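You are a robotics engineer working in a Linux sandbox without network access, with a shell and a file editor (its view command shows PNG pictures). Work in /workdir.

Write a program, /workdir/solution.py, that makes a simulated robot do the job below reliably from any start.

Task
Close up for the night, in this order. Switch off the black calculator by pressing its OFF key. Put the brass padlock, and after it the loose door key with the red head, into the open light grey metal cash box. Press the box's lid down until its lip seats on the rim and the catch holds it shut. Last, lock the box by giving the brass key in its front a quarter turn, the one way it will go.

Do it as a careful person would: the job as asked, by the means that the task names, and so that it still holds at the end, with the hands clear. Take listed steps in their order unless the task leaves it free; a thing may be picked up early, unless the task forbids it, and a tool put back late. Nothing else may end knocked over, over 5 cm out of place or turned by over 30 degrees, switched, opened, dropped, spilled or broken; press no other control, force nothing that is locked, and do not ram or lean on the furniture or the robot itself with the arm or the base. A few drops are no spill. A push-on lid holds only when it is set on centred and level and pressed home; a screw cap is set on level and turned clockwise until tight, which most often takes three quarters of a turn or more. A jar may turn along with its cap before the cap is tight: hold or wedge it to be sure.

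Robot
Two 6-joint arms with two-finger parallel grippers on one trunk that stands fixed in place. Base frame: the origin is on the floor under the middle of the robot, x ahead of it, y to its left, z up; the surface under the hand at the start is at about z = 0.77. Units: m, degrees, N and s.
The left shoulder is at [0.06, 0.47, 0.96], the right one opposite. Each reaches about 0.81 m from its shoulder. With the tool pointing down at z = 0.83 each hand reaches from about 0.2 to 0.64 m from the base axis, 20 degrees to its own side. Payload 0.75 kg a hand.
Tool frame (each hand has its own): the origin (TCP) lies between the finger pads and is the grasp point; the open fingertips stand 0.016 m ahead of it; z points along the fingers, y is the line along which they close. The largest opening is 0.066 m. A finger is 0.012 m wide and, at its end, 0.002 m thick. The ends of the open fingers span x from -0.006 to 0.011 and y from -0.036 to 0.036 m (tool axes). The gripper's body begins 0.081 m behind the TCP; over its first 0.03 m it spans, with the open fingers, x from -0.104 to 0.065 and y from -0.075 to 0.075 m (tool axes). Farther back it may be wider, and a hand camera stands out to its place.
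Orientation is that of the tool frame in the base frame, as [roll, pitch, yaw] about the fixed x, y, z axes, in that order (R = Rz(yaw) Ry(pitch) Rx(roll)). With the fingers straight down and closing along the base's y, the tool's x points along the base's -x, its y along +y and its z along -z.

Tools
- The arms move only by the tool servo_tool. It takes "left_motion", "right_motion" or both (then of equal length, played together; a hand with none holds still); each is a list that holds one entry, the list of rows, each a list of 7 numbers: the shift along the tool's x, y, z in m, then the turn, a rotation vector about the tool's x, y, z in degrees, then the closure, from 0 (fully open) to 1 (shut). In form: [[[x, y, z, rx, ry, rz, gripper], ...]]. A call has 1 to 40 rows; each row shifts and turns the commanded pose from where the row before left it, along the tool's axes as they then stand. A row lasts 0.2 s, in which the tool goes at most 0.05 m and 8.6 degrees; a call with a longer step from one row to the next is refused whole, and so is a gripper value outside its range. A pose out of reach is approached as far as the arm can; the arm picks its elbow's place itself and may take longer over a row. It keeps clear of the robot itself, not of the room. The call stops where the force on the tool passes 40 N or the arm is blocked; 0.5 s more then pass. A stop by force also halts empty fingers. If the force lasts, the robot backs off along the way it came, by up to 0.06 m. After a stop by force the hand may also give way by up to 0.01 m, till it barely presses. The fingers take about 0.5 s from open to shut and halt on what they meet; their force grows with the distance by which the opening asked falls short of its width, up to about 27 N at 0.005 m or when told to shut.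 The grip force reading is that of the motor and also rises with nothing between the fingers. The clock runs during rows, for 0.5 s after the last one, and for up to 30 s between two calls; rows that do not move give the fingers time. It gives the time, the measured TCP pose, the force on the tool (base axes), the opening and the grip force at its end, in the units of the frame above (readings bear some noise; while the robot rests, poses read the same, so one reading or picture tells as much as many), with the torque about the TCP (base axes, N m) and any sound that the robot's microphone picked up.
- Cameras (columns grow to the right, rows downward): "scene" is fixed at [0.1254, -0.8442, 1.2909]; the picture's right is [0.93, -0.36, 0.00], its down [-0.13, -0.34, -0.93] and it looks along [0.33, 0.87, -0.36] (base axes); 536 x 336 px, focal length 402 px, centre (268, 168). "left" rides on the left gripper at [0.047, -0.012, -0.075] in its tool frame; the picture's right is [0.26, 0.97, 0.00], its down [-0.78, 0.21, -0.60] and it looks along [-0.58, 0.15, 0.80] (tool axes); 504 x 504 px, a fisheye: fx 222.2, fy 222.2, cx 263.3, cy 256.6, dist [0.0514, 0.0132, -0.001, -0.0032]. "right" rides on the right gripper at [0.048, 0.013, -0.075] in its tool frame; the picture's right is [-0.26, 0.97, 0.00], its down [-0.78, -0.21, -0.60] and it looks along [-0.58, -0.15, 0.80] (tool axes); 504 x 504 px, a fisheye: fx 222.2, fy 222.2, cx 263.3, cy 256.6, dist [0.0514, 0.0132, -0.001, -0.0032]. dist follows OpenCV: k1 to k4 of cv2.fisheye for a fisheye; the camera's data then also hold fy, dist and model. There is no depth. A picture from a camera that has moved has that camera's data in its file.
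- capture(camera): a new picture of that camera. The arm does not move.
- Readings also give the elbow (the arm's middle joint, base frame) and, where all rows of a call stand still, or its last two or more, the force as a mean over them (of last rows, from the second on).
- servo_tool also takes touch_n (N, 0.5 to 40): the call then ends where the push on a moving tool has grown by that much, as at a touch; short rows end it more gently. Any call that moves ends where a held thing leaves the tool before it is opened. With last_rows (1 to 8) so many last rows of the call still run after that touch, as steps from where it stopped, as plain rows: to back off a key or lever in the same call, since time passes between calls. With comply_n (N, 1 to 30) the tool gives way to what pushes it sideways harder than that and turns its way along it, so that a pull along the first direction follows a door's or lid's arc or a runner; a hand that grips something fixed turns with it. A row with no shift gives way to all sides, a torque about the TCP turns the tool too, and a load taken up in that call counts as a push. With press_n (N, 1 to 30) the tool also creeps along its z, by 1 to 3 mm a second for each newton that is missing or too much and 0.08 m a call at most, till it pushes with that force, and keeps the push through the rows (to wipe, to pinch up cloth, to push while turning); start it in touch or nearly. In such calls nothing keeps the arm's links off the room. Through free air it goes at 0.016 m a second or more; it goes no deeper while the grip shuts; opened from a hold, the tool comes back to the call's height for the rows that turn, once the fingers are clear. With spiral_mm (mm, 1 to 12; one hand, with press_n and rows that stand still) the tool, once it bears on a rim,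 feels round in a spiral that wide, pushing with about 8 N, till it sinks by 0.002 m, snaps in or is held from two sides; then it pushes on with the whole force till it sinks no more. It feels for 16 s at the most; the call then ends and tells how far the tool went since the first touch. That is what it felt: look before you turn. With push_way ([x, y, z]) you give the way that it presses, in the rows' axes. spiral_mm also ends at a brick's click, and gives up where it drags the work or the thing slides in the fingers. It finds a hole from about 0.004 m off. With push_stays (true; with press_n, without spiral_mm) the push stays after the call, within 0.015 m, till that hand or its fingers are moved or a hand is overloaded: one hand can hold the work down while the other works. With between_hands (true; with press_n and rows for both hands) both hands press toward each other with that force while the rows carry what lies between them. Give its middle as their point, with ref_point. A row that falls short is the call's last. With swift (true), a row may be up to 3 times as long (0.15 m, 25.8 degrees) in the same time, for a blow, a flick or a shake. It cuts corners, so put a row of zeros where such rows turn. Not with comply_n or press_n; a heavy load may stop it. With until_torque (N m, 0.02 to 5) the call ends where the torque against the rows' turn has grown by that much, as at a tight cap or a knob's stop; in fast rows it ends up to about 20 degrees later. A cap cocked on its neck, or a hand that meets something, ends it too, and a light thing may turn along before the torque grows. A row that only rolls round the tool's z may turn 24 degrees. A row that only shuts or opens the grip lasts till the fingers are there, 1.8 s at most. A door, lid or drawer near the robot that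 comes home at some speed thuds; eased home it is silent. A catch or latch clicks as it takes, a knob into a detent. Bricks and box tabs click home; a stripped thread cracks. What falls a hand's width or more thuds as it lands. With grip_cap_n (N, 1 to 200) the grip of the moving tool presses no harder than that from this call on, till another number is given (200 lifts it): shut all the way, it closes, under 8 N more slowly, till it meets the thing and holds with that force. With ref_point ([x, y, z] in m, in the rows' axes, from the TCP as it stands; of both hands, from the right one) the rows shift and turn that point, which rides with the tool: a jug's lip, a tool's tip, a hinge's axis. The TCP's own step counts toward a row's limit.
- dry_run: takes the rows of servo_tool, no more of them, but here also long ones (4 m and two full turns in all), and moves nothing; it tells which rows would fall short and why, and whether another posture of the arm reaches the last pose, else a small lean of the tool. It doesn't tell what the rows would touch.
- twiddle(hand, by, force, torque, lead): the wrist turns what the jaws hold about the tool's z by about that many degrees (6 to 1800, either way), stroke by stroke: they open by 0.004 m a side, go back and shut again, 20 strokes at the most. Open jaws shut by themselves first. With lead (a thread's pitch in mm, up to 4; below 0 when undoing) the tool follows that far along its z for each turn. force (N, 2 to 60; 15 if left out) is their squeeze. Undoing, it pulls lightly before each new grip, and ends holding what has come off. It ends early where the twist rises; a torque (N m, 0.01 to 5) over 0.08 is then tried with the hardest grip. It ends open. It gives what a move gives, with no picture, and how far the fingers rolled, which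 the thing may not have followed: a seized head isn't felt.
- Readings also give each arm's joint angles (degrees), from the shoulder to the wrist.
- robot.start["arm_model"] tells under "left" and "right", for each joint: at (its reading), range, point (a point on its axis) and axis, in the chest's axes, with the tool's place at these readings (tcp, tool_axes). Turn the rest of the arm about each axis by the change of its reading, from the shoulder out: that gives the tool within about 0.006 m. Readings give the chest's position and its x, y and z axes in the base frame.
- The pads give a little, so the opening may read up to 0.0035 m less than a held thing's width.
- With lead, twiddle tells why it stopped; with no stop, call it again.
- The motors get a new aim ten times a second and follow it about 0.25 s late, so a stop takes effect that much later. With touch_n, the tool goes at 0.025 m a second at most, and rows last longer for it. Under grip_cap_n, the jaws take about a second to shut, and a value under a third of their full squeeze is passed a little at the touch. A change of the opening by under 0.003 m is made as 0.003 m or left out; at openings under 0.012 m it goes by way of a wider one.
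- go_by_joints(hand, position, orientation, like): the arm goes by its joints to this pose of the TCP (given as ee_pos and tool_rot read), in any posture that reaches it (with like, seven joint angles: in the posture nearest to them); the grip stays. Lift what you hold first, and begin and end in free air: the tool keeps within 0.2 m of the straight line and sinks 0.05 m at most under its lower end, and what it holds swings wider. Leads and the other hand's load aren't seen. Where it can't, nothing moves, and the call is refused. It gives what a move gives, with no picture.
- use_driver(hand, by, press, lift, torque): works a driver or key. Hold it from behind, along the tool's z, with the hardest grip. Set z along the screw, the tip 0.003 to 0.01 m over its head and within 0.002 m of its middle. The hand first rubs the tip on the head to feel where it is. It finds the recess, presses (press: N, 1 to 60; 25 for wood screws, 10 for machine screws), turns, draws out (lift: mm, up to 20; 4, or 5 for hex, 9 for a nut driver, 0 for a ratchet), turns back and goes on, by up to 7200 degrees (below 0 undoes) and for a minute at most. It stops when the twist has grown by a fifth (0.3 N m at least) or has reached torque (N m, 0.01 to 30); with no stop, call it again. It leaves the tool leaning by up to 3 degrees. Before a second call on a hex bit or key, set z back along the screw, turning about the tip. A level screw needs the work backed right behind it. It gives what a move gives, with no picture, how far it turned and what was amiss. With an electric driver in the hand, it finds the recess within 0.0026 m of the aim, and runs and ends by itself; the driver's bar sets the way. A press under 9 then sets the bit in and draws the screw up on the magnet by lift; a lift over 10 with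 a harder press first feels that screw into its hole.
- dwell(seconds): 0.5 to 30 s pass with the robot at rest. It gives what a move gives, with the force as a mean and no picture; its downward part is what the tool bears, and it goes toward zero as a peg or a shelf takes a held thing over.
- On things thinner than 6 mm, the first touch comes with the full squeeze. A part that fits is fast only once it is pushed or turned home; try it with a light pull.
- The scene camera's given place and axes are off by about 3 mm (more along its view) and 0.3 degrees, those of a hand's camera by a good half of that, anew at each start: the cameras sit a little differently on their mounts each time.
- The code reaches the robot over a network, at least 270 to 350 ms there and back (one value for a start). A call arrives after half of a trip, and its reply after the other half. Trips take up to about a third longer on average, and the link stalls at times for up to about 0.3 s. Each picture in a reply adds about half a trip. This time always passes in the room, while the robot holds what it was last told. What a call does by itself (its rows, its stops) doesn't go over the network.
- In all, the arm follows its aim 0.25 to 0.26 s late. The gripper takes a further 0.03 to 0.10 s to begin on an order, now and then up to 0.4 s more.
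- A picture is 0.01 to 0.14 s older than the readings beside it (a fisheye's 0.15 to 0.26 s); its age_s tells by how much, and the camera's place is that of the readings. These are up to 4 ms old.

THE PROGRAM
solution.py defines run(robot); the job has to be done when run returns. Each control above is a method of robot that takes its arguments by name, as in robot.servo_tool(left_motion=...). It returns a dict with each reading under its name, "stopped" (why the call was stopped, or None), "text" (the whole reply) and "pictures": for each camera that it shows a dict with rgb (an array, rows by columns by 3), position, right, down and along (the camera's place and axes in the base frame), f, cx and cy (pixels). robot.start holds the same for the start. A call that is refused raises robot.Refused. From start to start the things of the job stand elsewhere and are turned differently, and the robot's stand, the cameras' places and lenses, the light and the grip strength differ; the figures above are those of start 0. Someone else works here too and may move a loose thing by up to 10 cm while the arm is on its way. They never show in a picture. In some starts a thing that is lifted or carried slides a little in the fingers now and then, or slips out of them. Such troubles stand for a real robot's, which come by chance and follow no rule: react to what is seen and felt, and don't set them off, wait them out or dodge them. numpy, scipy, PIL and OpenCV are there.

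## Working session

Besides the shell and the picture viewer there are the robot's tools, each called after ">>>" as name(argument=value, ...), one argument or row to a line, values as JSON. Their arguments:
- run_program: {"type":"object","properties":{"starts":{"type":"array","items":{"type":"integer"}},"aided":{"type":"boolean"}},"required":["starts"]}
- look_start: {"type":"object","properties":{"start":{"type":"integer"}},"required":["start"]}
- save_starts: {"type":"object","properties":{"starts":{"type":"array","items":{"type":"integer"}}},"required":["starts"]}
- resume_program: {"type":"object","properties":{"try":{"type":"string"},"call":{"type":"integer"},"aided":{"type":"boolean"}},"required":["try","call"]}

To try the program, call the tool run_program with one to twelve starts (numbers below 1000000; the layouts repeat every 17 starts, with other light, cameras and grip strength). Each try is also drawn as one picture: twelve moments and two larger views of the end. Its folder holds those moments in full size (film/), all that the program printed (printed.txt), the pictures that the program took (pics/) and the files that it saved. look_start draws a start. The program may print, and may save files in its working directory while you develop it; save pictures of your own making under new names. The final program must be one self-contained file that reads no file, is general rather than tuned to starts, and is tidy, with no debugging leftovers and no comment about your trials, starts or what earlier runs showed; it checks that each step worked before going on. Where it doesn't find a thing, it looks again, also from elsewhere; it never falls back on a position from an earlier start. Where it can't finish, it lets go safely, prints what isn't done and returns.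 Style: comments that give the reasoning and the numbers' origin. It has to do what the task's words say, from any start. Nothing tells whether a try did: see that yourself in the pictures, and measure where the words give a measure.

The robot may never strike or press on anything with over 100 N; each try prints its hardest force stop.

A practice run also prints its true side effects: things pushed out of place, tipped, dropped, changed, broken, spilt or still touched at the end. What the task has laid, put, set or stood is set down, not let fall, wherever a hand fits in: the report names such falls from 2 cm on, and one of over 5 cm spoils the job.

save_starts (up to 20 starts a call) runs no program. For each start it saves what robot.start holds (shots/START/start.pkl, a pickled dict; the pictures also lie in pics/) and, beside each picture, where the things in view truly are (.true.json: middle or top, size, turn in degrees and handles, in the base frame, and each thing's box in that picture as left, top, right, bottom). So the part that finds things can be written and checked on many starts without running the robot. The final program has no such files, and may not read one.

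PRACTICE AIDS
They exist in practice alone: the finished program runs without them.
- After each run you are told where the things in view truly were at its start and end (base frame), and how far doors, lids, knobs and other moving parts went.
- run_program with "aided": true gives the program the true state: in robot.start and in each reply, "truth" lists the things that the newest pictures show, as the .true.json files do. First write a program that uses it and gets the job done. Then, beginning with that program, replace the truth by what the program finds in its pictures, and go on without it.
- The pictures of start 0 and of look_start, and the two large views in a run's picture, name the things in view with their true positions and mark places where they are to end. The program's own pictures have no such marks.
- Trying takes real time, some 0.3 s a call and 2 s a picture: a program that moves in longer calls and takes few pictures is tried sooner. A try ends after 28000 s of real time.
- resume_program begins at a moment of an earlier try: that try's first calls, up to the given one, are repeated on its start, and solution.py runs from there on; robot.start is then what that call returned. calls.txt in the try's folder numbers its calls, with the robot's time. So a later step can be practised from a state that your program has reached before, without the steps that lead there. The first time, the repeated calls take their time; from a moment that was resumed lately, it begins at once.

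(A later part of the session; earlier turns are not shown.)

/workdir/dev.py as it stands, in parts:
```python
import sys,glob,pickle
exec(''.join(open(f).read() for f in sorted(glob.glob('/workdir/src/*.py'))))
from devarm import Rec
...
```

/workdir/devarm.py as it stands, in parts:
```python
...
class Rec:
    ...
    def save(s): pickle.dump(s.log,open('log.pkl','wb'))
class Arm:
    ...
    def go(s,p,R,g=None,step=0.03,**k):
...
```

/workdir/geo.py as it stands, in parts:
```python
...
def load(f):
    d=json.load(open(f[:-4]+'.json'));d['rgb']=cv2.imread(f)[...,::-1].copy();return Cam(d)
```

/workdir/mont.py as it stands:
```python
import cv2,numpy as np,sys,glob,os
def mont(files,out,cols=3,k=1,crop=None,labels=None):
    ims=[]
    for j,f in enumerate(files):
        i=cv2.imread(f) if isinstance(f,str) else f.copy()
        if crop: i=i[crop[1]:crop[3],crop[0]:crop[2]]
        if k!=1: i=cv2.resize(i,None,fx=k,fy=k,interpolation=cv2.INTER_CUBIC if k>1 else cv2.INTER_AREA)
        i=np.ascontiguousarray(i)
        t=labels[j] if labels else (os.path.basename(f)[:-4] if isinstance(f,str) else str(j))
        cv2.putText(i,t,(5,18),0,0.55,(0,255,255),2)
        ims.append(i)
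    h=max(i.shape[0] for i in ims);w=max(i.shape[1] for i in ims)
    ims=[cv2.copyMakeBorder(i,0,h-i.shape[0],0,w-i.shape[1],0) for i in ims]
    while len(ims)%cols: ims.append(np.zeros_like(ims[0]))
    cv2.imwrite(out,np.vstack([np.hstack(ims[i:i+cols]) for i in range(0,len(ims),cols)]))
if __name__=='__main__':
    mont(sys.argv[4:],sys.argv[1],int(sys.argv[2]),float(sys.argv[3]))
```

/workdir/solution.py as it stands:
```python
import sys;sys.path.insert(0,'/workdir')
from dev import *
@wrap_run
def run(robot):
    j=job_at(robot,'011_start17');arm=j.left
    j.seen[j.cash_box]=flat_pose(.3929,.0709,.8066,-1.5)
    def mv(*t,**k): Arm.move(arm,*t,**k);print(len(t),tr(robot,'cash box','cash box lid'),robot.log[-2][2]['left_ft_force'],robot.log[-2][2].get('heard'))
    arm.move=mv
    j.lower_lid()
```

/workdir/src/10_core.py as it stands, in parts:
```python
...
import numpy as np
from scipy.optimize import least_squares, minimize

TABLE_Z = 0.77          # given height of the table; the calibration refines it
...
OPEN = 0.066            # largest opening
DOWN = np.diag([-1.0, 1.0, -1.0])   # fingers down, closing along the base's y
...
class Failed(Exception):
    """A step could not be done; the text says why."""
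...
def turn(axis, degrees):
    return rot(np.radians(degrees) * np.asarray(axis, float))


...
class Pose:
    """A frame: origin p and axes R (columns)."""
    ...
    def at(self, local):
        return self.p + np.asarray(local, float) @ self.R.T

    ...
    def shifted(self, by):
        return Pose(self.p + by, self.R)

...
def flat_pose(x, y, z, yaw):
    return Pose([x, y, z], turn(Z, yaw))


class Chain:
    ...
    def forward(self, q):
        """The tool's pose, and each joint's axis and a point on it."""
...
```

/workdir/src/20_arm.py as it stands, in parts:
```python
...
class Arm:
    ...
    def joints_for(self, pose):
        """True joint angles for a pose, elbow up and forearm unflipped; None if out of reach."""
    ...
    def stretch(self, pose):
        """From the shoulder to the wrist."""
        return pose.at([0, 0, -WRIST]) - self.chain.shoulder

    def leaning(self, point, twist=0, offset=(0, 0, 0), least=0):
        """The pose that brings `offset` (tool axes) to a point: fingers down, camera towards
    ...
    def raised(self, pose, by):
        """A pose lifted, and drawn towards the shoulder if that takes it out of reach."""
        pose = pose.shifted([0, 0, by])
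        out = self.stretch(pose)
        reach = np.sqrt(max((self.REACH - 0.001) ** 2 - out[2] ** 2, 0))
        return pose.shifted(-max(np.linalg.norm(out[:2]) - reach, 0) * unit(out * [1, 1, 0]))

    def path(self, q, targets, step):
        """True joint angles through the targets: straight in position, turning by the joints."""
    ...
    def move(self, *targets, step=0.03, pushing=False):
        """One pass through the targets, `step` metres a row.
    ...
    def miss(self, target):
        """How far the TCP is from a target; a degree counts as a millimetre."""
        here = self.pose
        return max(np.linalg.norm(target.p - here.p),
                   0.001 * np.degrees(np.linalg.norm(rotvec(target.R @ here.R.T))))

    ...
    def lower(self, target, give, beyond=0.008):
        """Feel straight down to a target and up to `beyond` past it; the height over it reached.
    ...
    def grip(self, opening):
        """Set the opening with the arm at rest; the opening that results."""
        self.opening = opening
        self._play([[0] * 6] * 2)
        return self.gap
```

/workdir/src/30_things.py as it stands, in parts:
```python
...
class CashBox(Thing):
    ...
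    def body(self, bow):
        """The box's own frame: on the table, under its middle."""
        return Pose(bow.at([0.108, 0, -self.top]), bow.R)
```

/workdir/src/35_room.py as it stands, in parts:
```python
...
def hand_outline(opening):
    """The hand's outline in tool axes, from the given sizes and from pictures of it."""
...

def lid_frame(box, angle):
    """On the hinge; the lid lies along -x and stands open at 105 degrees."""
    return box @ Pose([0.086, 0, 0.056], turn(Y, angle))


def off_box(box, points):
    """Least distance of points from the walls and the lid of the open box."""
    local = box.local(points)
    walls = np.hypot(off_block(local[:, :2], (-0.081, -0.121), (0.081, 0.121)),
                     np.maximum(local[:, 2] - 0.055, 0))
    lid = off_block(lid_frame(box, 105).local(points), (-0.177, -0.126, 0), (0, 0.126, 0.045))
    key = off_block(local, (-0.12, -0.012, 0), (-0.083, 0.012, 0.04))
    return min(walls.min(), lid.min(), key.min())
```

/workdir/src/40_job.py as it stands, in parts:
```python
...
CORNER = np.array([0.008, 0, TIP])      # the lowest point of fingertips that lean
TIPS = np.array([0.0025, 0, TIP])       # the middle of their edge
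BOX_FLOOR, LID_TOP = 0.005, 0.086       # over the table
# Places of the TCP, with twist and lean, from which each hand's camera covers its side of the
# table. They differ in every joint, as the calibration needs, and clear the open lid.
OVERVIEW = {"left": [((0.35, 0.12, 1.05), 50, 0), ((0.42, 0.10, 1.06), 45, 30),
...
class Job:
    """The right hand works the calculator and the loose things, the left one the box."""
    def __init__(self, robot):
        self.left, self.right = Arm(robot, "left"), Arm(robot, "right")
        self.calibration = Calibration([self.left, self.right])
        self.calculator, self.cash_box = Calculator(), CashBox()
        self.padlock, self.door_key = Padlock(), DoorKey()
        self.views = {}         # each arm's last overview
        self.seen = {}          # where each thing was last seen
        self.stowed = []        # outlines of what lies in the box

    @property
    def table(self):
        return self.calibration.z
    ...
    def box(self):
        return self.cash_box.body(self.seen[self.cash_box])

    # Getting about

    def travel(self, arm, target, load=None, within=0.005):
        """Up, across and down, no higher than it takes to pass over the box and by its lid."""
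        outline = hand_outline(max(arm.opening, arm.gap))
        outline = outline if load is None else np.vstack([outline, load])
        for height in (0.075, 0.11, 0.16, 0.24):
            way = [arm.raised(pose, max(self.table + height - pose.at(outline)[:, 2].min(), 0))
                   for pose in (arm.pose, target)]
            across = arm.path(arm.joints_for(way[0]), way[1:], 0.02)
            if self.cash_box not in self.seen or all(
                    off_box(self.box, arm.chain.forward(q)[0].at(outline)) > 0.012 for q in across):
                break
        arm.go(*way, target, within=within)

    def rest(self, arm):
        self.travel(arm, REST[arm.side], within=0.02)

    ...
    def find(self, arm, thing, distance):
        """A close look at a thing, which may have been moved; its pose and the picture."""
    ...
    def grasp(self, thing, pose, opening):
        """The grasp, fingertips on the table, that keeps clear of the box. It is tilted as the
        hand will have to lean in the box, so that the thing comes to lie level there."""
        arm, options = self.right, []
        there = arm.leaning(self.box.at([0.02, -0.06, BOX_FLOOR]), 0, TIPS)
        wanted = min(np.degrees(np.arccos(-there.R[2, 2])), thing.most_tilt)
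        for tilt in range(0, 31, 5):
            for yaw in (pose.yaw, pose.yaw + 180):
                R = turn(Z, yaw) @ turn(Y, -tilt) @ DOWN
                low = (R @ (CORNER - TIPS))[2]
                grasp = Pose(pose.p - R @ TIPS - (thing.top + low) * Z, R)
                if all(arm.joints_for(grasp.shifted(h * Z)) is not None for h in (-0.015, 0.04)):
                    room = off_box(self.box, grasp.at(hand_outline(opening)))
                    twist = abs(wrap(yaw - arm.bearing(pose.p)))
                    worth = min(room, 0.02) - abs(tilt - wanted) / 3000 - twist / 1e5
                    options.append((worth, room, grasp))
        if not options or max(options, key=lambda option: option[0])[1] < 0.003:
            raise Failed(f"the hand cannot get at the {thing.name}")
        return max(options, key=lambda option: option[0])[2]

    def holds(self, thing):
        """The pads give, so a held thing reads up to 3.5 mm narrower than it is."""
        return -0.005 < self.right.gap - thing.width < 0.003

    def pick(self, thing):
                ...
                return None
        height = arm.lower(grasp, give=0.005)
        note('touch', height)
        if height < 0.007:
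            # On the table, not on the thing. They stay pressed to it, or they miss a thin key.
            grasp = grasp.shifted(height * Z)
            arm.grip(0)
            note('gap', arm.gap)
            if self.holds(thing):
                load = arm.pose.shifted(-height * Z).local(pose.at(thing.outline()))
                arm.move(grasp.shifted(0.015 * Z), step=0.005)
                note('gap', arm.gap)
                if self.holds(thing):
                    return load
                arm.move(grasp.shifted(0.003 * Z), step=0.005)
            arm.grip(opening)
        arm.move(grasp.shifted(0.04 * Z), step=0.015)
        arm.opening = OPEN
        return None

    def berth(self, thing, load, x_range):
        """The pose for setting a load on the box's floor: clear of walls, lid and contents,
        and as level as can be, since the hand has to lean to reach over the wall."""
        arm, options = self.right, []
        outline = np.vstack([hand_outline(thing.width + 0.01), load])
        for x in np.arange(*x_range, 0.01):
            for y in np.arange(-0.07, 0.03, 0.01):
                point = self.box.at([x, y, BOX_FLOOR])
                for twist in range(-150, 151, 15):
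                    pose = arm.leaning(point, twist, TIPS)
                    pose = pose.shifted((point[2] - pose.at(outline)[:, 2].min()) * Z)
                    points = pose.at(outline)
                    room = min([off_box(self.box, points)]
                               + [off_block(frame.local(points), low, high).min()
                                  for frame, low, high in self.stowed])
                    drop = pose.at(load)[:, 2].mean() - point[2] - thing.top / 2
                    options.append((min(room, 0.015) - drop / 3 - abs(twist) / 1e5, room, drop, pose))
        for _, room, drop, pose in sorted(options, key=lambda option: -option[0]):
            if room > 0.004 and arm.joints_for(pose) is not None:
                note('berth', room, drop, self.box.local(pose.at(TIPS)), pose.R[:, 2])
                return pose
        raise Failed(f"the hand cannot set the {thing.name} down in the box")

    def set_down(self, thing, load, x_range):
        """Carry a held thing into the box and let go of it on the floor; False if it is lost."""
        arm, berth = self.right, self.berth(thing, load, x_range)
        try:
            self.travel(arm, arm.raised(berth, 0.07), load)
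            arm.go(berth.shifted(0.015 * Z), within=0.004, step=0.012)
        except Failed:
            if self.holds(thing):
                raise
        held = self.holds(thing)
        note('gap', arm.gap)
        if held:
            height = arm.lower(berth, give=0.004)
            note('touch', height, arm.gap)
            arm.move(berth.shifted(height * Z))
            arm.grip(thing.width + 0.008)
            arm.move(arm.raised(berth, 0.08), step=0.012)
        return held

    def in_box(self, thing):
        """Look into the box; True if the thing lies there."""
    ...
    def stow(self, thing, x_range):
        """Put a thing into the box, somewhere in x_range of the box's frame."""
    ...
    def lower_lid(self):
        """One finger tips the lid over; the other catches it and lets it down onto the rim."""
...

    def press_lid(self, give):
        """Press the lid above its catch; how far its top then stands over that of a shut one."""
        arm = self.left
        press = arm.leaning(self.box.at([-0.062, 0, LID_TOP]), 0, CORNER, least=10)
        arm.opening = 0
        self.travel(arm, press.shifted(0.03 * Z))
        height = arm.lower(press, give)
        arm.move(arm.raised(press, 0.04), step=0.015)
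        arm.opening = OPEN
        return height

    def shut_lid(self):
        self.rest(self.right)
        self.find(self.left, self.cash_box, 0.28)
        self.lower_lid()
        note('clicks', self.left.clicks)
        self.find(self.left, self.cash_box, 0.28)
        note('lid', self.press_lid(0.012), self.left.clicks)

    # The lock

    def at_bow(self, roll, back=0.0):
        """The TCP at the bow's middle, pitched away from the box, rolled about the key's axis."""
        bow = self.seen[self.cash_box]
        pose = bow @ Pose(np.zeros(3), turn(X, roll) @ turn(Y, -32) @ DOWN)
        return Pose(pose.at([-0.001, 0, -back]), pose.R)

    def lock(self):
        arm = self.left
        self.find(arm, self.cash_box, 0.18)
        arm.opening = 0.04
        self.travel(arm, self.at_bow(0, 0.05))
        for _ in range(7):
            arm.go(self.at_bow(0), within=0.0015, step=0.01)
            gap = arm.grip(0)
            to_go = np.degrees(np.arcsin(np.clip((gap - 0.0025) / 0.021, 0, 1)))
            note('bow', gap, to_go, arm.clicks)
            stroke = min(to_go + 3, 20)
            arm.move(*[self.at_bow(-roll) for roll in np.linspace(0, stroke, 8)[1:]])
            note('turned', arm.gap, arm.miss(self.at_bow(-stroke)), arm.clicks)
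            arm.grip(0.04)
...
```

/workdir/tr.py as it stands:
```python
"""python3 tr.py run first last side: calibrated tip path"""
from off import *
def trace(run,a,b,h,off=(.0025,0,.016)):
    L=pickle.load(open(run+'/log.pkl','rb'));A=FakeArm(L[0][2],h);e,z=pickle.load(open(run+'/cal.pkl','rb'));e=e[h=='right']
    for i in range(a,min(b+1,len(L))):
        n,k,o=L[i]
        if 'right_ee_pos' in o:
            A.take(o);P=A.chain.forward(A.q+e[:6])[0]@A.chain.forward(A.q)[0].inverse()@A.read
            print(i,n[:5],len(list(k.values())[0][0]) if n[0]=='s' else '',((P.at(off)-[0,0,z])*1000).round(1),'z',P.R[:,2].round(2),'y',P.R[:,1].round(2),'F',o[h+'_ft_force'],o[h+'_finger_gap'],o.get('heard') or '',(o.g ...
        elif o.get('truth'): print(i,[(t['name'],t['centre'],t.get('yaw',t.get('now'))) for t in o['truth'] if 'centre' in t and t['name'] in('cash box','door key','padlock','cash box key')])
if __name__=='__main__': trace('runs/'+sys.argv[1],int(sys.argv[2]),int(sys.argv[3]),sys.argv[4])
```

View /workdir/runs/011_start17/film.png

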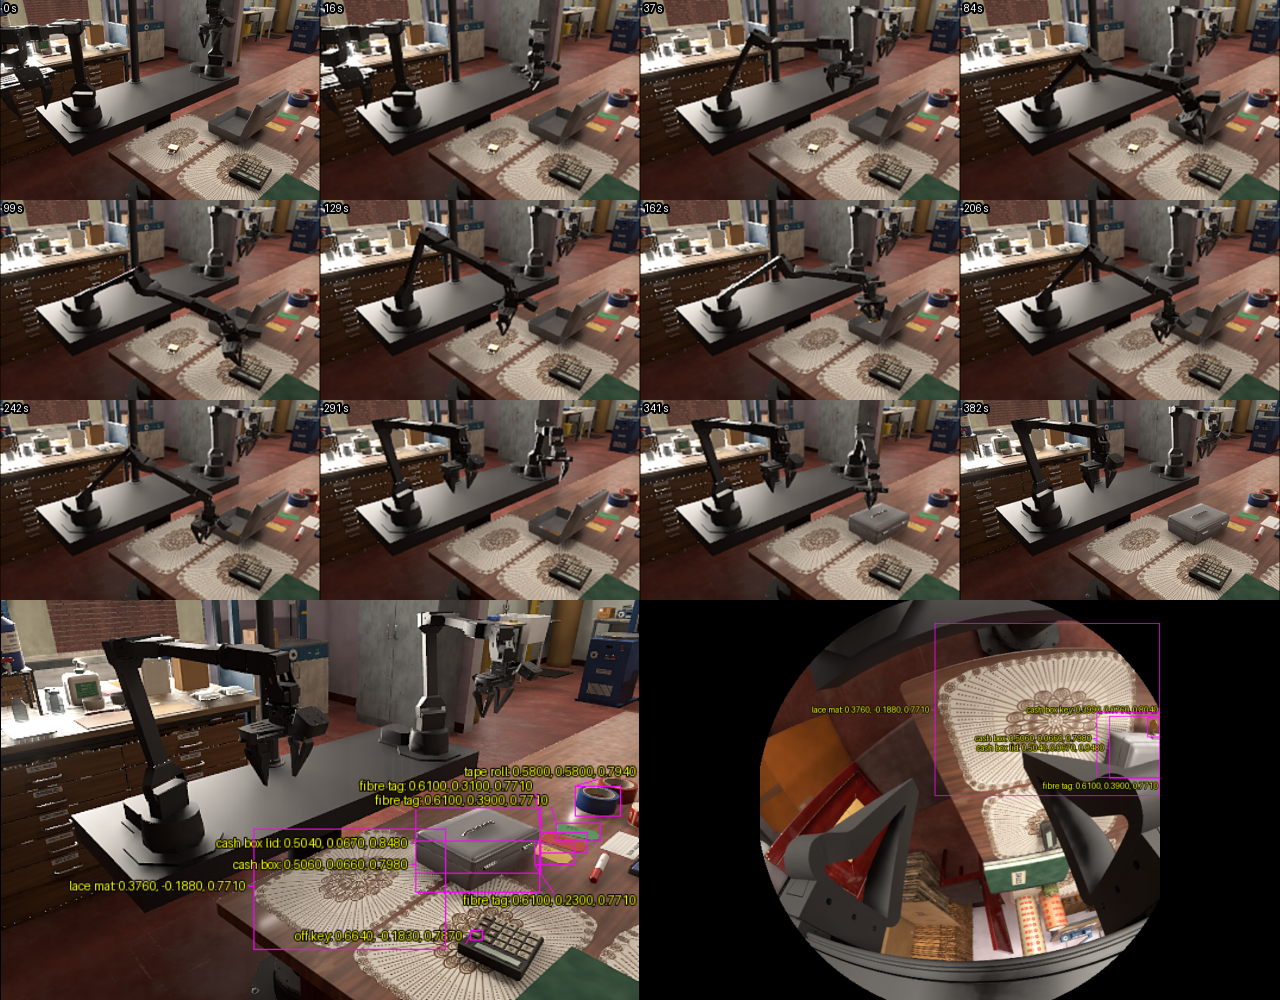

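```bash
cd /workdir; python3 tr.py 011_start17 181 200 left; python3 - <<'E'
import pickle
L=pickle.load(open('runs/011_start17/log.pkl','rb'))
print(L[187][2]['text'])
print(L[183][2]['truth'])
print(L[0][2]['arm_model']['left'])
E
```

```text
181 servo 4 [470.   49.1 130. ] z [ 0.1  -0.09 -0.99] y [0.72 0.7  0.01] F [-20.4, 21.0, -4.1] 0.0659  
182 dwell  [470.3  48.9 130.2] z [ 0.1  -0.09 -0.99] y [0.72 0.7  0.01] F [-19.2, 19.4, -4.5] 0.0659  
183 [('padlock', [0.531, -0.009, 0.783], 174.0), ('door key', [0.466, 0.022, 0.777], 168.0), ('cash box key', [0.4, 0.076, 0.804], 90.0), ('cash box', [0.507, 0.069, 0.798], -94.0)]
184 servo 11 [379.2  78.   63. ] z [ 0.52 -0.08 -0.85] y [ 0.14  0.99 -0.01] F [1.6, -3.0, 5.1] 0.04  
185 servo 6 [405.9  75.9  19.5] z [ 0.52 -0.08 -0.85] y [0.15 0.99 0.  ] F [-7.9, 10.1, 4.6] 0.04  
186 servo 2 [407.2  75.2  19.8] z [ 0.53 -0.08 -0.85] y [ 0.15  0.99 -0.  ] F [-4.0, 6.1, 4.3] 0.0214  
187 servo 7 [405.   72.1  20.6] z [ 0.48 -0.36 -0.8 ] y [ 0.15  0.93 -0.33] F [9.1, -13.7, -9.8] 0.0214  
188 servo 2 [405.3  72.6  20.8] z [ 0.48 -0.36 -0.8 ] y [ 0.14  0.93 -0.34] F [7.6, -11.7, -8.3] 0.0405  
189 servo 4 [405.6  74.9  20.2] z [ 0.52 -0.08 -0.85] y [ 0.15  0.99 -0.  ] F [-6.2, 13.1, 3.6] 0.0405  
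190 servo 2 [405.6  75.2  19.9] z [ 0.52 -0.08 -0.85] y [0.15 0.99 0.  ] F [-5.4, 10.9, 4.0] 0.0208  
191 servo 7 [404.7  70.9  19.4] z [ 0.48 -0.36 -0.8 ] y [ 0.15  0.93 -0.33] F [6.8, -11.9, -8.2] 0.0197  
192 servo 2 [404.5  70.6  19.8] z [ 0.48 -0.36 -0.8 ] y [ 0.14  0.93 -0.34] F [6.7, -10.3, -8.1] 0.0397  
193 servo 4 [407.8  76.   21.8] z [ 0.53 -0.09 -0.84] y [ 0.15  0.99 -0.01] F [-6.6, 12.3, 2.8] 0.0397  
194 servo 1 [405.8  76.5  20. ] z [ 0.52 -0.07 -0.85] y [0.14 0.99 0.  ] F [-6.9, 13.8, 3.1] 0.0397  
195 servo 2 [405.7  76.1  19.7] z [ 0.52 -0.07 -0.85] y [ 0.13  0.99 -0.  ] F [-6.5, 10.4, 3.8] 0.003  
196 servo 7 [407.   75.2  19.7] z [ 0.52 -0.14 -0.84] y [ 0.15  0.99 -0.07] F [6.5, -13.0, -5.2] 0.003  
197 servo 2 [406.1  75.1  19.3] z [ 0.51 -0.14 -0.85] y [ 0.16  0.98 -0.07] F [4.3, -7.3, -6.1] 0.04  
198 servo 6 [379.7  77.7  61.9] z [ 0.53 -0.08 -0.85] y [0.15 0.99 0.  ] F [5.8, -9.1, -8.2] 0.04  
199 servo 14 [326.9 360.  262.8] z [ 0.01 -0.   -1.  ] y [-0.  1. -0.] F [0.3, -1.8, -9.0] 0.0659  
clock: 360.7
left_ee_pos: [0.3942, 0.072, 0.8038]
left_tool_rot: [-160.1, 31.5, 177.0]
left_ft_force: [9.1, -13.7, -9.8]
left_torque: [0.27, -0.18, 0.13]
left_finger_gap: 0.0214
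left_gripper_force: 32.9
left_joint angles: [53.6, 30.7, 0.0, 107.5, -56.9, 11.2, 98.2]
left_elbow: [0.1812, 0.306, 1.188]
right_ee_pos: [0.3277, -0.3628, 1.0519]
right_tool_rot: [-179.0, 0.6, -179.6]
right_ft_force: [1.3, 0.7, -0.3]
right_torque: [0.0, -0.01, -0.02]
right_finger_gap: 0.0658
right_gripper_force: 0.0
right_joint angles: [22.6, -13.4, 0.0, 106.1, -1.1, 87.2, 22.1]
right_elbow: [0.0489, -0.475, 1.266]
left joints allow a turn about the tool's z of: [280.0, -80.0]
chest position: [-0.0001, -0.0001, 0.96]
chest axes: [[1.0, 0.0, -0.0001], [0.0, 1.0, 0.0], [0.0001, 0.0, 1.0]]
[{'name': 'off key', 'centre': [0.664, -0.183, 0.787], 'handles': [[0.664, -0.183, 0.789]], 'moves': 'slides', 'axis': [0.0, 0.0, -1.0], 'now': -0.0, 'shut_open': [0.0, 0.002]}, {'name': 'padlock', 'centre': [0.531, -0.009, 0.783], 'size': [0.04, 0.062, 0.015], 'yaw': 174.0, 'tilt': 1, 'foot_top_z': [0.776, 0.791]}, {'name': 'cash box', 'top': [0.507, 0.068, 0.775], 'size': [0.229, 0.147], 'yaw': -94.0}, {'name': 'door key', 'centre': [0.466, 0.022, 0.777], 'size': [0.05, 0.023, 0.002], 'yaw': 168.0, 'tilt': 1, 'foot_top_z': [0.775, 0.778]}, {'name': 'cash box lid', 'centre': [0.504, 0.069, 0.848], 'handles': [[0.42, 0.075, 0.831]], 'moves': 'turns', 'axis': [0.07, 1.0, -0.01], 'pivot': [0.592, 0.063, 0.826], 'now': -0.0, 'shut_open': [0.0, 105.0]}, {'name': 'cash box key', 'centre': [0.4, 0.076, 0.804], 'handles': [[0.398, 0.076, 0.804]], 'moves': 'turns', 'axis': [1.0, -0.07, 0.0], 'pivot': [0.419, 0.075, 0.804], 'now': 90.0, 'shut_open': [0.0, 90.0]}, {'name': 'cash box', 'centre': [0.507, 0.069, 0.798], 'size': [0.25, 0.168, 0.053], 'yaw': -94.0, 'tilt': 1, 'foot_top_z': [0.77, 0.825]}, {'name': 'fibre tag', 'centre': [0.61, 0.23, 0.771], 'size': [0.06, 0.1, 0.002], 'yaw': -90.0, 'tilt':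 0, 'foot_top_z': [0.77, 0.772]}, {'name': 'clear key', 'centre': [0.655, -0.12, 0.787], 'handles': [[0.655, -0.12, 0.789]], 'moves': 'slides', 'axis': [0.0, 0.0, -1.0], 'now': -0.0, 'shut_open': [0.0, 0.002]}, {'name': 'lace mat', 'centre': [0.376, -0.188, 0.771], 'size': [0.45, 0.27, 0.001], 'yaw': -88.0, 'tilt': 0, 'foot_top_z': [0.77, 0.771]}, {'name': 'equals key', 'centre': [0.676, -0.117, 0.787], 'handles': [[0.676, -0.117, 0.789]], 'moves': 'slides', 'axis': [0.0, 0.0, -1.0], 'now': -0.0, 'shut_open': [0.0, 0.002]}, {'name': 'minus key', 'centre': [0.658, -0.141, 0.787], 'handles': [[0.658, -0.141, 0.789]], 'moves': 'slides', 'axis': [0.0, 0.0, -1.0], 'now': -0.0, 'shut_open': [0.0, 0.002]}, {'name': 'point key', 'centre': [0.697, -0.114, 0.787], 'handles': [[0.697, -0.114, 0.789]], 'moves': 'slides', 'axis': [0.0, 0.0, -1.0], 'now': -0.0, 'shut_open': [0.0, 0.002]}, {'name': 'plus key', 'centre': [0.679, -0.138, 0.787], 'handles': [[0.679, -0.138, 0.789]], 'moves': 'slides', 'axis': [0.0, 0.0, -1.0], 'now': -0.0, 'shut_open': [0.0, 0.002]}, {'name': 'divide key', 'centre': [0.661, -0.162, 0.787], 'handles': [[0.661, -0.162, 0.789]], 'moves': 'slides', 'axis': [0.0, 0.0, -1.0], 'now': -0.0, 'shut_open': [0.0, 0.002]}, {'name': 'three key', 'centre': [0.7, -0.135, 0.787], 'handles': [[0.7, -0.135, 0.789]], 'moves': 'slides', 'axis': [0.0, 0.0, -1.0], 'now': -0.0, 'shut_open': [0.0, 0.002]}]
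{'at': [59.92, 15.11, 0.0, 55.78, -0.01, 109.79, 59.8], 'range': [[-175.0, 175.0], [-104.0, 70.0], [0.0, 0.0], [2.0, 178.0], [-175.0, 175.0], [-105.0, 126.0], [-175.0, 175.0]], 'point': [[0.06, 0.47, -0.048], [0.06, 0.47, 0.0], [0.06, 0.47, 0.0], [0.128, 0.3526, 0.2741], [0.2227, 0.189, 0.3396], [0.2701, 0.1073, 0.3723], [0.2695, 0.1084, 0.2676]], 'axis': [[0.0, 0.0, -1.0], [0.8654, 0.5011, 0.0], [0.0, 0.0, 0.0], [0.8654, 0.5011, 0.0], [-0.4735, 0.8177, -0.3274], [0.8653, 0.5012, 0.0002], [0.0057, -0.0102, 0.9999]], 'slides': [False, False, False, False, False, False, False], 'tcp': [0.269, 0.1093, 0.1726], 'tool_axes': [[-1.0, 0.0013, 0.0049], [0.0013, 0.9999, 0.0102], [-0.0049, 0.0102, -0.9999]]}
```

```bash
cd /workdir; cat > t_lock.py <<'E'
from off import *
L=pickle.load(open('runs/011_start17/log.pkl','rb'))
class R: start=L[0][2]
j=Job(R)
for bx,by in [(.5,-.03),(.5,.07),(.5,.12),(.55,.07)]:
  for yaw in (-8,0,8):
    j.seen[j.cash_box]=flat_pose(bx-.108,by,.805,yaw)
    out=[]
    for roll in (-25,-20,-15,-10,0,10,15,20,25):
        q=j.left.joints_for(j.at_bow(roll))
        out.append('   none   ' if q is None else '%4.0f/%4.0f '%(np.degrees(q[3]),np.degrees(q[4])))
    print(bx,by,yaw,*out, round(np.linalg.norm(j.left.stretch(j.at_bow(15))),3))
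E
python3 t_lock.py
```

```text
0.5 -0.03 -8  -41/  17   -38/  24   -36/  31   -35/  37   -35/  50   -36/  64   -37/  71   -38/  78     none    0.574
0.5 -0.03 0  -48/  24   -42/  30   -39/  37   -37/  43   -35/  57   -35/  72   -36/  80     none       none    0.589
0.5 -0.03 8  -50/  31   -44/  37   -40/  43   -37/  50   -34/  64   -34/  81     none       none       none    0.605
0.5 0.07 -8    none     -60/  12   -51/  18   -47/  24   -44/  36   -44/  48   -44/  54   -44/  59   -45/  65  0.483
0.5 0.07 0  -79/  14   -62/  18   -53/  24   -48/  30   -43/  42   -41/  54   -41/  60   -41/  66   -42/  72  0.499
0.5 0.07 8  -73/  20   -61/  25   -52/  30   -47/  36   -41/  48   -39/  61   -39/  67   -38/  73   -39/  79  0.515
0.5 0.12 -8    none       none     -65/  13   -56/  19   -50/  31   -48/  42   -48/  48   -48/  53   -49/  59  0.439
0.5 0.12 0 -106/  11   -79/  14   -64/  19   -56/  25   -48/  37   -45/  48   -45/  54   -45/  59   -45/  65  0.455
0.5 0.12 8  -91/  17   -73/  20   -61/  25   -54/  31   -46/  42   -42/  54   -42/  60   -41/  65   -41/  71  0.471
0.55 0.07 -8    none     -38/  12   -38/  18   -39/  24   -40/  37   -41/  48   -42/  54   -43/  60   -45/  65  0.508
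0.55 0.07 0  -60/  12   -49/  18   -44/  24   -42/  30   -40/  43   -40/  55   -40/  61   -41/  67   -42/  73  0.523
0.55 0.07 8  -63/  18   -53/  24   -47/  30   -43/  36   -39/  49   -38/  62   -38/  68   -39/  74   -39/  81  0.539
```

```bash
cd /workdir; python3 - <<'E'
import re
s=open('src/10_core.py').read()
s=s.replace("from scipy.optimize import least_squares, minimize\n","")
open('src/10_core.py','w').write(s)

s=open('src/35_room.py').read()
s=s.replace('''    """On the hinge; the lid lies along -x and stands open at 105 degrees."""''','''    """On the hinge; the lid lies along -x."""''')
s=s.replace('''def off_box(box, points):
    """Least distance of points from the walls and the lid of the open box."""''','''def off_box(box, angle, points):
    """Least distance of points from the box's walls, its key and its lid at this angle."""''')
s=s.replace("lid_frame(box, 105)","lid_frame(box, angle)")
open('src/35_room.py','w').write(s)

s=open('src/40_job.py').read()
s=s.replace("BOX_FLOOR, LID_TOP = 0.005, 0.086       # over the table\n","BOX_FLOOR, LID_TOP = 0.005, 0.086       # over the table\nLID_OPEN = 105                          # degrees, where the lid rests on its stop\n")
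s=s.replace("        self.stowed = []        # outlines of what lies in the box\n","        self.stowed = []        # outlines of what lies in the box\n        self.lid = LID_OPEN\n        self.carried = None     # the thing in the right hand, where it was taken, its outline\n")
s=s.replace('''        return self.cash_box.body(self.seen[self.cash_box])
''','''        return self.cash_box.body(self.seen[self.cash_box])

    def room(self, points):
        return off_box(self.box, self.lid, points)
''')
s=s.replace("off_box(self.box, arm.chain.forward(q)[0].at(outline))","self.room(arm.chain.forward(q)[0].at(outline))")
s=s.replace("off_box(self.box, grasp.at(hand_outline(opening)))","self.room(grasp.at(hand_outline(opening)))")
s=s.replace("[off_box(self.box, points)]","[self.room(points)]")
s=s.replace('''                if self.holds(thing):
                    return load
''','''                if self.holds(thing):
                    self.carried = thing, grasp, load
                    return load
''')
s=s.replace('''            arm.move(arm.raised(berth, 0.08), step=0.012)
        return held
''','''            arm.move(arm.raised(berth, 0.08), step=0.012)
        self.carried = None
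        return held
''')
a=s.index("    def press_lid(");
s=s[:a]+'''    def press_lid(self, give):
        """Press the lid above its catch; how far its top then stands over that of a shut one."""
        arm = self.left
        press = arm.leaning(self.box.at([-0.062, 0, LID_TOP]), 0, CORNER, least=10)
        arm.opening = 0
        self.travel(arm, press.shifted(0.03 * Z))
        height = arm.lower(press, give, beyond=0.012)
        arm.move(arm.raised(press, 0.04), step=0.015)
        arm.opening = OPEN
        return height

    def shut_lid(self):
        """Shut is a lid whose top is felt at the right height, once its catch has clicked or a
        second, harder press has found nothing more to give."""
        arm, clicks, presses = self.left, self.left.clicks, 0
        self.rest(self.right)
        for _ in range(4):
            if self.lid == LID_OPEN:
                self.find(arm, self.cash_box, 0.28)
                self.lower_lid()
                self.lid = 0
            self.find(arm, self.cash_box, 0.28)
            height = self.press_lid(0.012 + 0.008 * presses)
            note('lid', height, arm.clicks - clicks)
            if height < -0.011:         # nothing was under the fingers
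                self.lid = LID_OPEN
                continue
            presses += 1
            if height < 0.005 and (arm.clicks > clicks or presses > 1):
                return
        raise Failed("the lid does not go home")

    # The lock

    def at_bow(self, roll, back=0.0):
        """The TCP at the bow's middle, pitched away from the box, rolled about the key's axis."""
        bow = self.seen[self.cash_box]
        pose = bow @ Pose(np.zeros(3), turn(X, roll) @ turn(Y, -32) @ DOWN)
        return Pose(pose.at([-0.001, 0, -back]), pose.R)

    def stroke(self, way):
        """Grip the bow, roll it on, and let go; the gap that the fingers found.

        The table and the wrist allow little roll, but the fingers do the rest: once the bow is
        aslant they press it upright, and the gap falls from its width to its thickness. The
        roll ends 3 degrees past upright, which sets the key against its stop.
        """
        arm, (first, last) = self.left, sorted(ROLL, reverse=way < 0)
        arm.go(self.at_bow(first), within=0.0015, step=0.01)
        gap = arm.grip(0)
        if gap > BOW_THICKNESS / 3:
            aslant = np.degrees(np.arcsin(np.clip((gap - BOW_THICKNESS) / BOW_WIDTH, 0, 1)))
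            last = np.clip(way * (aslant + 3), *ROLL)
            arm.move(*[self.at_bow(roll) for roll in np.linspace(first, last, 7)[1:]])
        note('bow', gap, arm.gap, arm.miss(self.at_bow(last)), arm.clicks)
        arm.grip(0.04)
        return gap

    def lock(self):
        """The bow lies flat in an open lock and stands upright in a locked one."""
        arm, way, stuck = self.left, -1, 0
        self.find(arm, self.cash_box, 0.18)
        arm.opening = 0.04
        self.travel(arm, self.at_bow(0, 0.05))
        for _ in range(10):
            gap = self.stroke(way)
            if gap < BOW_THICKNESS / 3:
                arm.move(self.at_bow(0, 0.05), step=0.01)
                self.find(arm, self.cash_box, 0.18)
                self.travel(arm, self.at_bow(0, 0.05))
            elif gap < BOW_THICKNESS + 0.0015:
                arm.move(self.at_bow(0, 0.05), step=0.01)
                return
            stuck = stuck + 1 if gap > BOW_WIDTH - 0.001 else 0
            if stuck == 3:          # still flat after two strokes: it goes the other way
                way, stuck = -way, 0
        raise Failed("the key does not turn")

    # The end

    def withdraw(self, arm):
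        """Put back what is still carried, open the hand and take it out of the way."""
        if arm is self.right and self.carried and self.holds(self.carried[0]):
            thing, grasp, load = self.carried
            self.travel(arm, grasp.shifted(0.02 * Z), load)
            arm.lower(grasp, give=0.004)
            arm.grip(thing.width + 0.02)
        elif arm.gap > 0.001:
            arm.grip(max(arm.opening, min(arm.gap + 0.008, OPEN)))
        arm.go(arm.raised(arm.pose, 0.03), within=0.02)
        self.rest(arm)
        arm.grip(OPEN)


def run(robot):
    job = Job(robot)
    steps = [("looking the table over", job.calibrate),
             ("switching off the calculator", job.switch_off),
             ("putting the padlock in", lambda: job.stow(job.padlock, (0.02, 0.045))),
             ("putting the door key in", lambda: job.stow(job.door_key, (-0.04, 0.045))),
             ("shutting the lid", job.shut_lid),
             ("locking the box", job.lock)]
    try:
        while steps:
            steps[0][1]()
            steps.pop(0)
        print("The calculator is off; the padlock and the door key are locked in the cash box.")
    except (Failed, robot.Refused) as reason:
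        print(f"Stopped, as {reason}. Not done: {', '.join(name for name, _ in steps)}.")
    for arm in (job.right, job.left):
        try:
            job.withdraw(arm)
        except (Failed, robot.Refused) as reason:
            print(f"The {arm.side} hand is not back at rest: {reason}.")
'''
s=s.replace("# Places of the TCP, with twist","BOW_WIDTH, BOW_THICKNESS = 0.0215, 0.003    # as the gripping fingers read them\nROLL = (-13, 6)     # about the key's axis: the wrist is singular beyond one end, the reach ends beyond the other\n# Places of the TCP, with twist")
open('src/40_job.py','w').write(s)
E
cat > whole.py <<'E'
import sys,glob,pickle;sys.path.insert(0,'/workdir')
exec(compile(''.join(open(f).read() for f in sorted(glob.glob('/workdir/src/*.py'))),'src','exec'))
from devarm import Rec
np.set_printoptions(precision=4,suppress=True,linewidth=200)
REC=[];JOBS=[];NOTES=[]
def note(*a): NOTES.append(' '.join(str(x) for x in [len(REC[0].log)-1,*[round(float(x),4) if isinstance(x,(float,np.floating)) else x for x in a]]))
_run=run;_init=Job.__init__
def init(s,r): _init(s,r);JOBS.append(s)
Job.__init__=init
def run(robot):
    robot=Rec(robot);REC[:]=[robot];JOBS.clear();NOTES.clear()
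    try: _run(robot)
    finally:
        robot.save();j=JOBS[0];pickle.dump(([j.left.errors,j.right.errors],j.table),open('cal.pkl','wb'))
        for i,(n,k,o) in enumerate(robot.log):
            if o.get('stopped') or o.get('heard'): NOTES.append('%d EVENT %s %s'%(i,o.get('heard'),(o.get('stopped') or '')[:150]))
        open('notes.txt','w').write('\n'.join(sorted(NOTES,key=lambda l:int(l.split()[0])))+'\n')
E
cat > build.py <<'E'
import glob,re
head=open('src/head.txt').read() if glob.glob('src/head.txt') else ''
s=head+''.join(open(f).read() for f in sorted(glob.glob('src/*.py')))
s=re.sub(r'(?m)^ *note\(.*\)\n','',s).rstrip()+'\n'
assert 'note(' not in s
open('final.py','w').write(s);compile(s,'final','exec');print(len(s.splitlines()),'lines; long:',[i+1 for i,l in enumerate(s.splitlines()) if len(l)>100])
E
python3 build.py; cp whole.py solution.py; du -sh runs; df -h . | tail -1
```

```text
1154 lines; long: [761, 962]
565M	runs
/dev/vda        252G  2.0G   80G   3% /
```

>>> run_program(
  starts=[35,36,37,40],
  aided=true,
)

```text
start 35: the program ran to its end; ended at 391 s after 193 calls; force stops 0; side effects: none; picture: runs/014_start35/film.png
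truly, at the start (base frame, m): padlock middle [0.351, -0.185, 0.779], turned 21.0 degrees; cash box top [0.5, 0.12, 0.775], turned -90.0 degrees; door key middle [0.452, -0.098, 0.772], turned -95.0 degrees; cash box lid middle [0.63, 0.121, 0.905], turned to 105.0 degrees (shut 0.0, open 105.0); cash box key middle [0.393, 0.12, 0.804], turned to 90.0 degrees (shut 0.0, open 90.0); cash box middle [0.5, 0.12, 0.798], turned -90.0 degrees; lace mat middle [0.37, -0.14, 0.771], turned -88.0 degrees
truly, at the end (base frame, m): off key middle [0.664, -0.133, 0.787], slid to -0.0 (shut 0.0, open 0.002); cash box lid middle [0.504, 0.114, 0.848], turned to -0.0 degrees (shut 0.0, open 105.0); cash box key middle [0.399, 0.122, 0.804], turned to 0.0 degrees (shut 0.0, open 90.0); lace mat middle [0.385, -0.129, 0.771], turned -89.0 degrees; fibre tag middle [0.61, 0.36, 0.771], turned -82.0 degrees; cash box middle [0.506, 0.113, 0.798], turned -94.0 degrees; fibre tag middle [0.61, 0.44, 0.771], turned -74.0 degrees
truly, parts that move: cash box lid turns from 0 (shut) to 105 (open) degrees: 105 at the start, -0 to 105 on the way, -0 at the end; cash box key turns from 0 (shut) to 90 (open) degrees: 90 at the start, -0 to 90 on the way, 0 at the end; double zero key slides from 0 (shut) to 2 (open) mm: -0 at the start, -0 to -0 on the way, -0 at the end; off key slides from 0 (shut) to 2 (open) mm: -0 at the start, -0 to 1.3 on the way, -0 at the end; clear key slides from 0 (shut) to 2 (open) mm: -0 at the start, -0 to -0 on the way, -0 at the end; minus key slides from 0 (shut) to 2 (open) mm: -0 at the start, -0 to -0 on the way, -0 at the end; equals key slides from 0 (shut) to 2 (open) mm: -0 at the start, -0 to -0 on the way, -0 at the end; plus key slides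 from 0 (shut) to 2 (open) mm: -0 at the start, -0 to -0 on the way, -0 at the end
The calculator is off; the padlock and the door key are locked in the cash box.

start 36: the program ran to its end; ended at 361 s after 174 calls; force stops 0; side effects: none; picture: runs/014_start36/film.png
truly, at the start (base frame, m): padlock middle [0.346, -0.103, 0.779], turned 119.0 degrees; cash box top [0.5, 0.07, 0.775], turned -90.0 degrees; door key middle [0.481, -0.135, 0.772], turned -155.0 degrees; cash box lid middle [0.63, 0.071, 0.905], turned to 105.0 degrees (shut 0.0, open 105.0); cash box key middle [0.393, 0.07, 0.804], turned to 90.0 degrees (shut 0.0, open 90.0); cash box middle [0.5, 0.07, 0.798], turned -90.0 degrees; lace mat middle [0.37, -0.19, 0.771], turned -89.0 degrees
truly, at the end (base frame, m): off key middle [0.664, -0.183, 0.787], slid to -0.0 (shut 0.0, open 0.002); cash box lid middle [0.499, 0.067, 0.848], turned to -0.0 degrees (shut 0.0, open 105.0); cash box key middle [0.394, 0.073, 0.804], turned to 0.0 degrees (shut 0.0, open 90.0); lace mat middle [0.372, -0.184, 0.771], turned -89.0 degrees; fibre tag middle [0.61, 0.39, 0.771], turned -74.0 degrees; fibre tag middle [0.61, 0.31, 0.771], turned -82.0 degrees; fibre tag middle [0.61, 0.23, 0.771], turned -90.0 degrees; cash box middle [0.501, 0.066, 0.798], turned -94.0 degrees
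truly, parts that move: cash box lid turns from 0 (shut) to 105 (open) degrees: 105 at the start, -0 to 105 on the way, -0 at the end; cash box key turns from 0 (shut) to 90 (open) degrees: 90 at the start, -0 to 90 on the way, 0 at the end; off key slides from 0 (shut) to 2 (open) mm: -0 at the start, -0 to 2 on the way, -0 at the end; divide key slides from 0 (shut) to 2 (open) mm: -0 at the start, -0 to -0 on the way, -0 at the end; clear key slides from 0 (shut) to 2 (open) mm: -0 at the start, -0 to -0 on the way, -0 at the end; equals key slides from 0 (shut) to 2 (open) mm: -0 at the start, -0 to -0 on the way, -0 at the end; minus key slides from 0 (shut) to 2 (open) mm: -0 at the start, -0 to -0 on the way, -0 at the end; plus key slides from 0 (shut) to 2 (open) mm: -0 at the start, -0 to -0 on the way, -0 at the end
The calculator is off; the padlock and the door key are locked in the cash box.

start 37: the program ran to its end; ended at 364 s after 184 calls; force stops 0; side effects: none; picture: runs/014_start37/film.png
truly, at the start (base frame, m): padlock middle [0.385, -0.181, 0.779], turned -113.0 degrees; cash box top [0.5, 0.12, 0.775], turned -90.0 degrees; door key middle [0.418, -0.106, 0.772], turned -122.0 degrees; cash box lid middle [0.63, 0.121, 0.905], turned to 105.0 degrees (shut 0.0, open 105.0); cash box key middle [0.393, 0.12, 0.804], turned to 90.0 degrees (shut 0.0, open 90.0); cash box middle [0.5, 0.12, 0.798], turned -90.0 degrees
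truly, at the end (base frame, m): off key middle [0.664, -0.133, 0.787], slid to -0.0 (shut 0.0, open 0.002); cash box lid middle [0.497, 0.122, 0.848], turned to -0.0 degrees (shut 0.0, open 105.0); cash box key middle [0.392, 0.126, 0.804], turned to 4.7 degrees (shut 0.0, open 90.0); lace mat middle [0.377, -0.135, 0.771], turned -88.0 degrees; fibre tag middle [0.61, 0.36, 0.771], turned -82.0 degrees; cash box middle [0.499, 0.122, 0.798], turned -92.0 degrees; fibre tag middle [0.61, 0.28, 0.771], turned -90.0 degrees; fibre tag middle [0.61, 0.44, 0.771], turned -74.0 degrees; tape roll middle [0.58, 0.63, 0.794], turned -90.0 degrees
truly, parts that move: cash box lid turns from 0 (shut) to 105 (open) degrees: 105 at the start, -0 to 105 on the way, -0 at the end; cash box key turns from 0 (shut) to 90 (open) degrees: 90 at the start, 4.7 to 90 on the way, 4.7 at the end; off key slides from 0 (shut) to 2 (open) mm: -0 at the start, -0 to 2 on the way, -0 at the end; clear key slides from 0 (shut) to 2 (open) mm: -0 at the start, -0 to -0 on the way, -0 at the end; equals key slides from 0 (shut) to 2 (open) mm: -0 at the start, -0 to -0 on the way, -0 at the end; minus key slides from 0 (shut) to 2 (open) mm: -0 at the start, -0 to -0 on the way, -0 at the end; plus key slides from 0 (shut) to 2 (open) mm: -0 at the start, -0 to -0 on the way, -0 at the end; divide key slides from 0 (shut) to 2 (open) mm: -0 at the start, -0 to -0 on the way, -0 at the end
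The calculator is off; the padlock and the door key are locked in the cash box.

start 40: the program ran to its end; ended at 358 s after 171 calls; force stops 0; side effects: none; picture: runs/014_start40/film.png
truly, at the start (base frame, m): off key middle [0.665, -0.283, 0.787], slid to -0.0 (shut 0.0, open 0.002); padlock middle [0.435, -0.331, 0.779], turned -137.0 degrees; cash box top [0.5, -0.03, 0.775], turned -90.0 degrees; door key middle [0.479, -0.244, 0.772], turned -26.0 degrees; cash box lid middle [0.63, -0.029, 0.905], turned to 105.0 degrees (shut 0.0, open 105.0); cash box key middle [0.393, -0.03, 0.804], turned to 90.0 degrees (shut 0.0, open 90.0); lace mat middle [0.37, -0.29, 0.771], turned -88.0 degrees; cash box middle [0.5, -0.03, 0.798], turned -90.0 degrees; clear key middle [0.655, -0.22, 0.787], slid to -0.0 (shut 0.0, open 0.002); minus key middle [0.658, -0.241, 0.787], slid to -0.0 (shut 0.0, open 0.002); divide key middle [0.661, -0.262, 0.787], slid to -0.0 (shut 0.0, open 0.002)
truly, at the end (base frame, m): off key middle [0.664, -0.283, 0.787], slid to -0.0 (shut 0.0, open 0.002); cash box lid middle [0.5, -0.035, 0.848], turned to -0.0 degrees (shut 0.0, open 105.0); cash box key middle [0.396, -0.024, 0.804], turned to 0.0 degrees (shut 0.0, open 90.0); lace mat middle [0.381, -0.28, 0.771], turned -88.0 degrees; tape roll middle [0.58, 0.48, 0.794], turned -90.0 degrees; fibre tag middle [0.61, 0.29, 0.771], turned -74.0 degrees; fibre tag middle [0.61, 0.21, 0.771], turned -82.0 degrees; divide key middle [0.661, -0.262, 0.787], slid to -0.0 (shut 0.0, open 0.002); minus key middle [0.658, -0.241, 0.787], slid to -0.0 (shut 0.0, open 0.002); clear key middle [0.655, -0.22, 0.787], slid to -0.0 (shut 0.0, open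 0.002); tape roll middle [0.59, 0.6, 0.794], turned -90.0 degrees; lace mat middle [0.665, -0.265, 0.771], turned -89.0 degrees; percent key middle [0.686, -0.279, 0.787], slid to -0.0 (shut 0.0, open 0.002); cash box middle [0.503, -0.035, 0.798], turned -96.0 degrees; times key middle [0.682, -0.258, 0.787], slid to -0.0 (shut 0.0, open 0.002); plus key middle [0.679, -0.238, 0.787], slid to -0.0 (shut 0.0, open 0.002)
truly, parts that move: off key slides from 0 (shut) to 2 (open) mm: -0 at the start, -0 to 1.3 on the way, -0 at the end; cash box lid turns from 0 (shut) to 105 (open) degrees: 105 at the start, -0 to 105 on the way, -0 at the end; cash box key turns from 0 (shut) to 90 (open) degrees: 90 at the start, -0 to 90 on the way, 0 at the end; clear key slides from 0 (shut) to 2 (open) mm: -0 at the start, -0 to -0 on the way, -0 at the end; minus key slides from 0 (shut) to 2 (open) mm: -0 at the start, -0 to -0 on the way, -0 at the end; divide key slides from 0 (shut) to 2 (open) mm: -0 at the start, -0 to -0 on the way, -0 at the end; equals key slides from 0 (shut) to 2 (open) mm: -0 at the start, -0 to -0 on the way, -0 at the end; plus key slides from 0 (shut) to 2 (open) mm: -0 at the start, -0 to -0 on the way, -0 at the end
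The calculator is off; the padlock and the door key are locked in the cash box.
```

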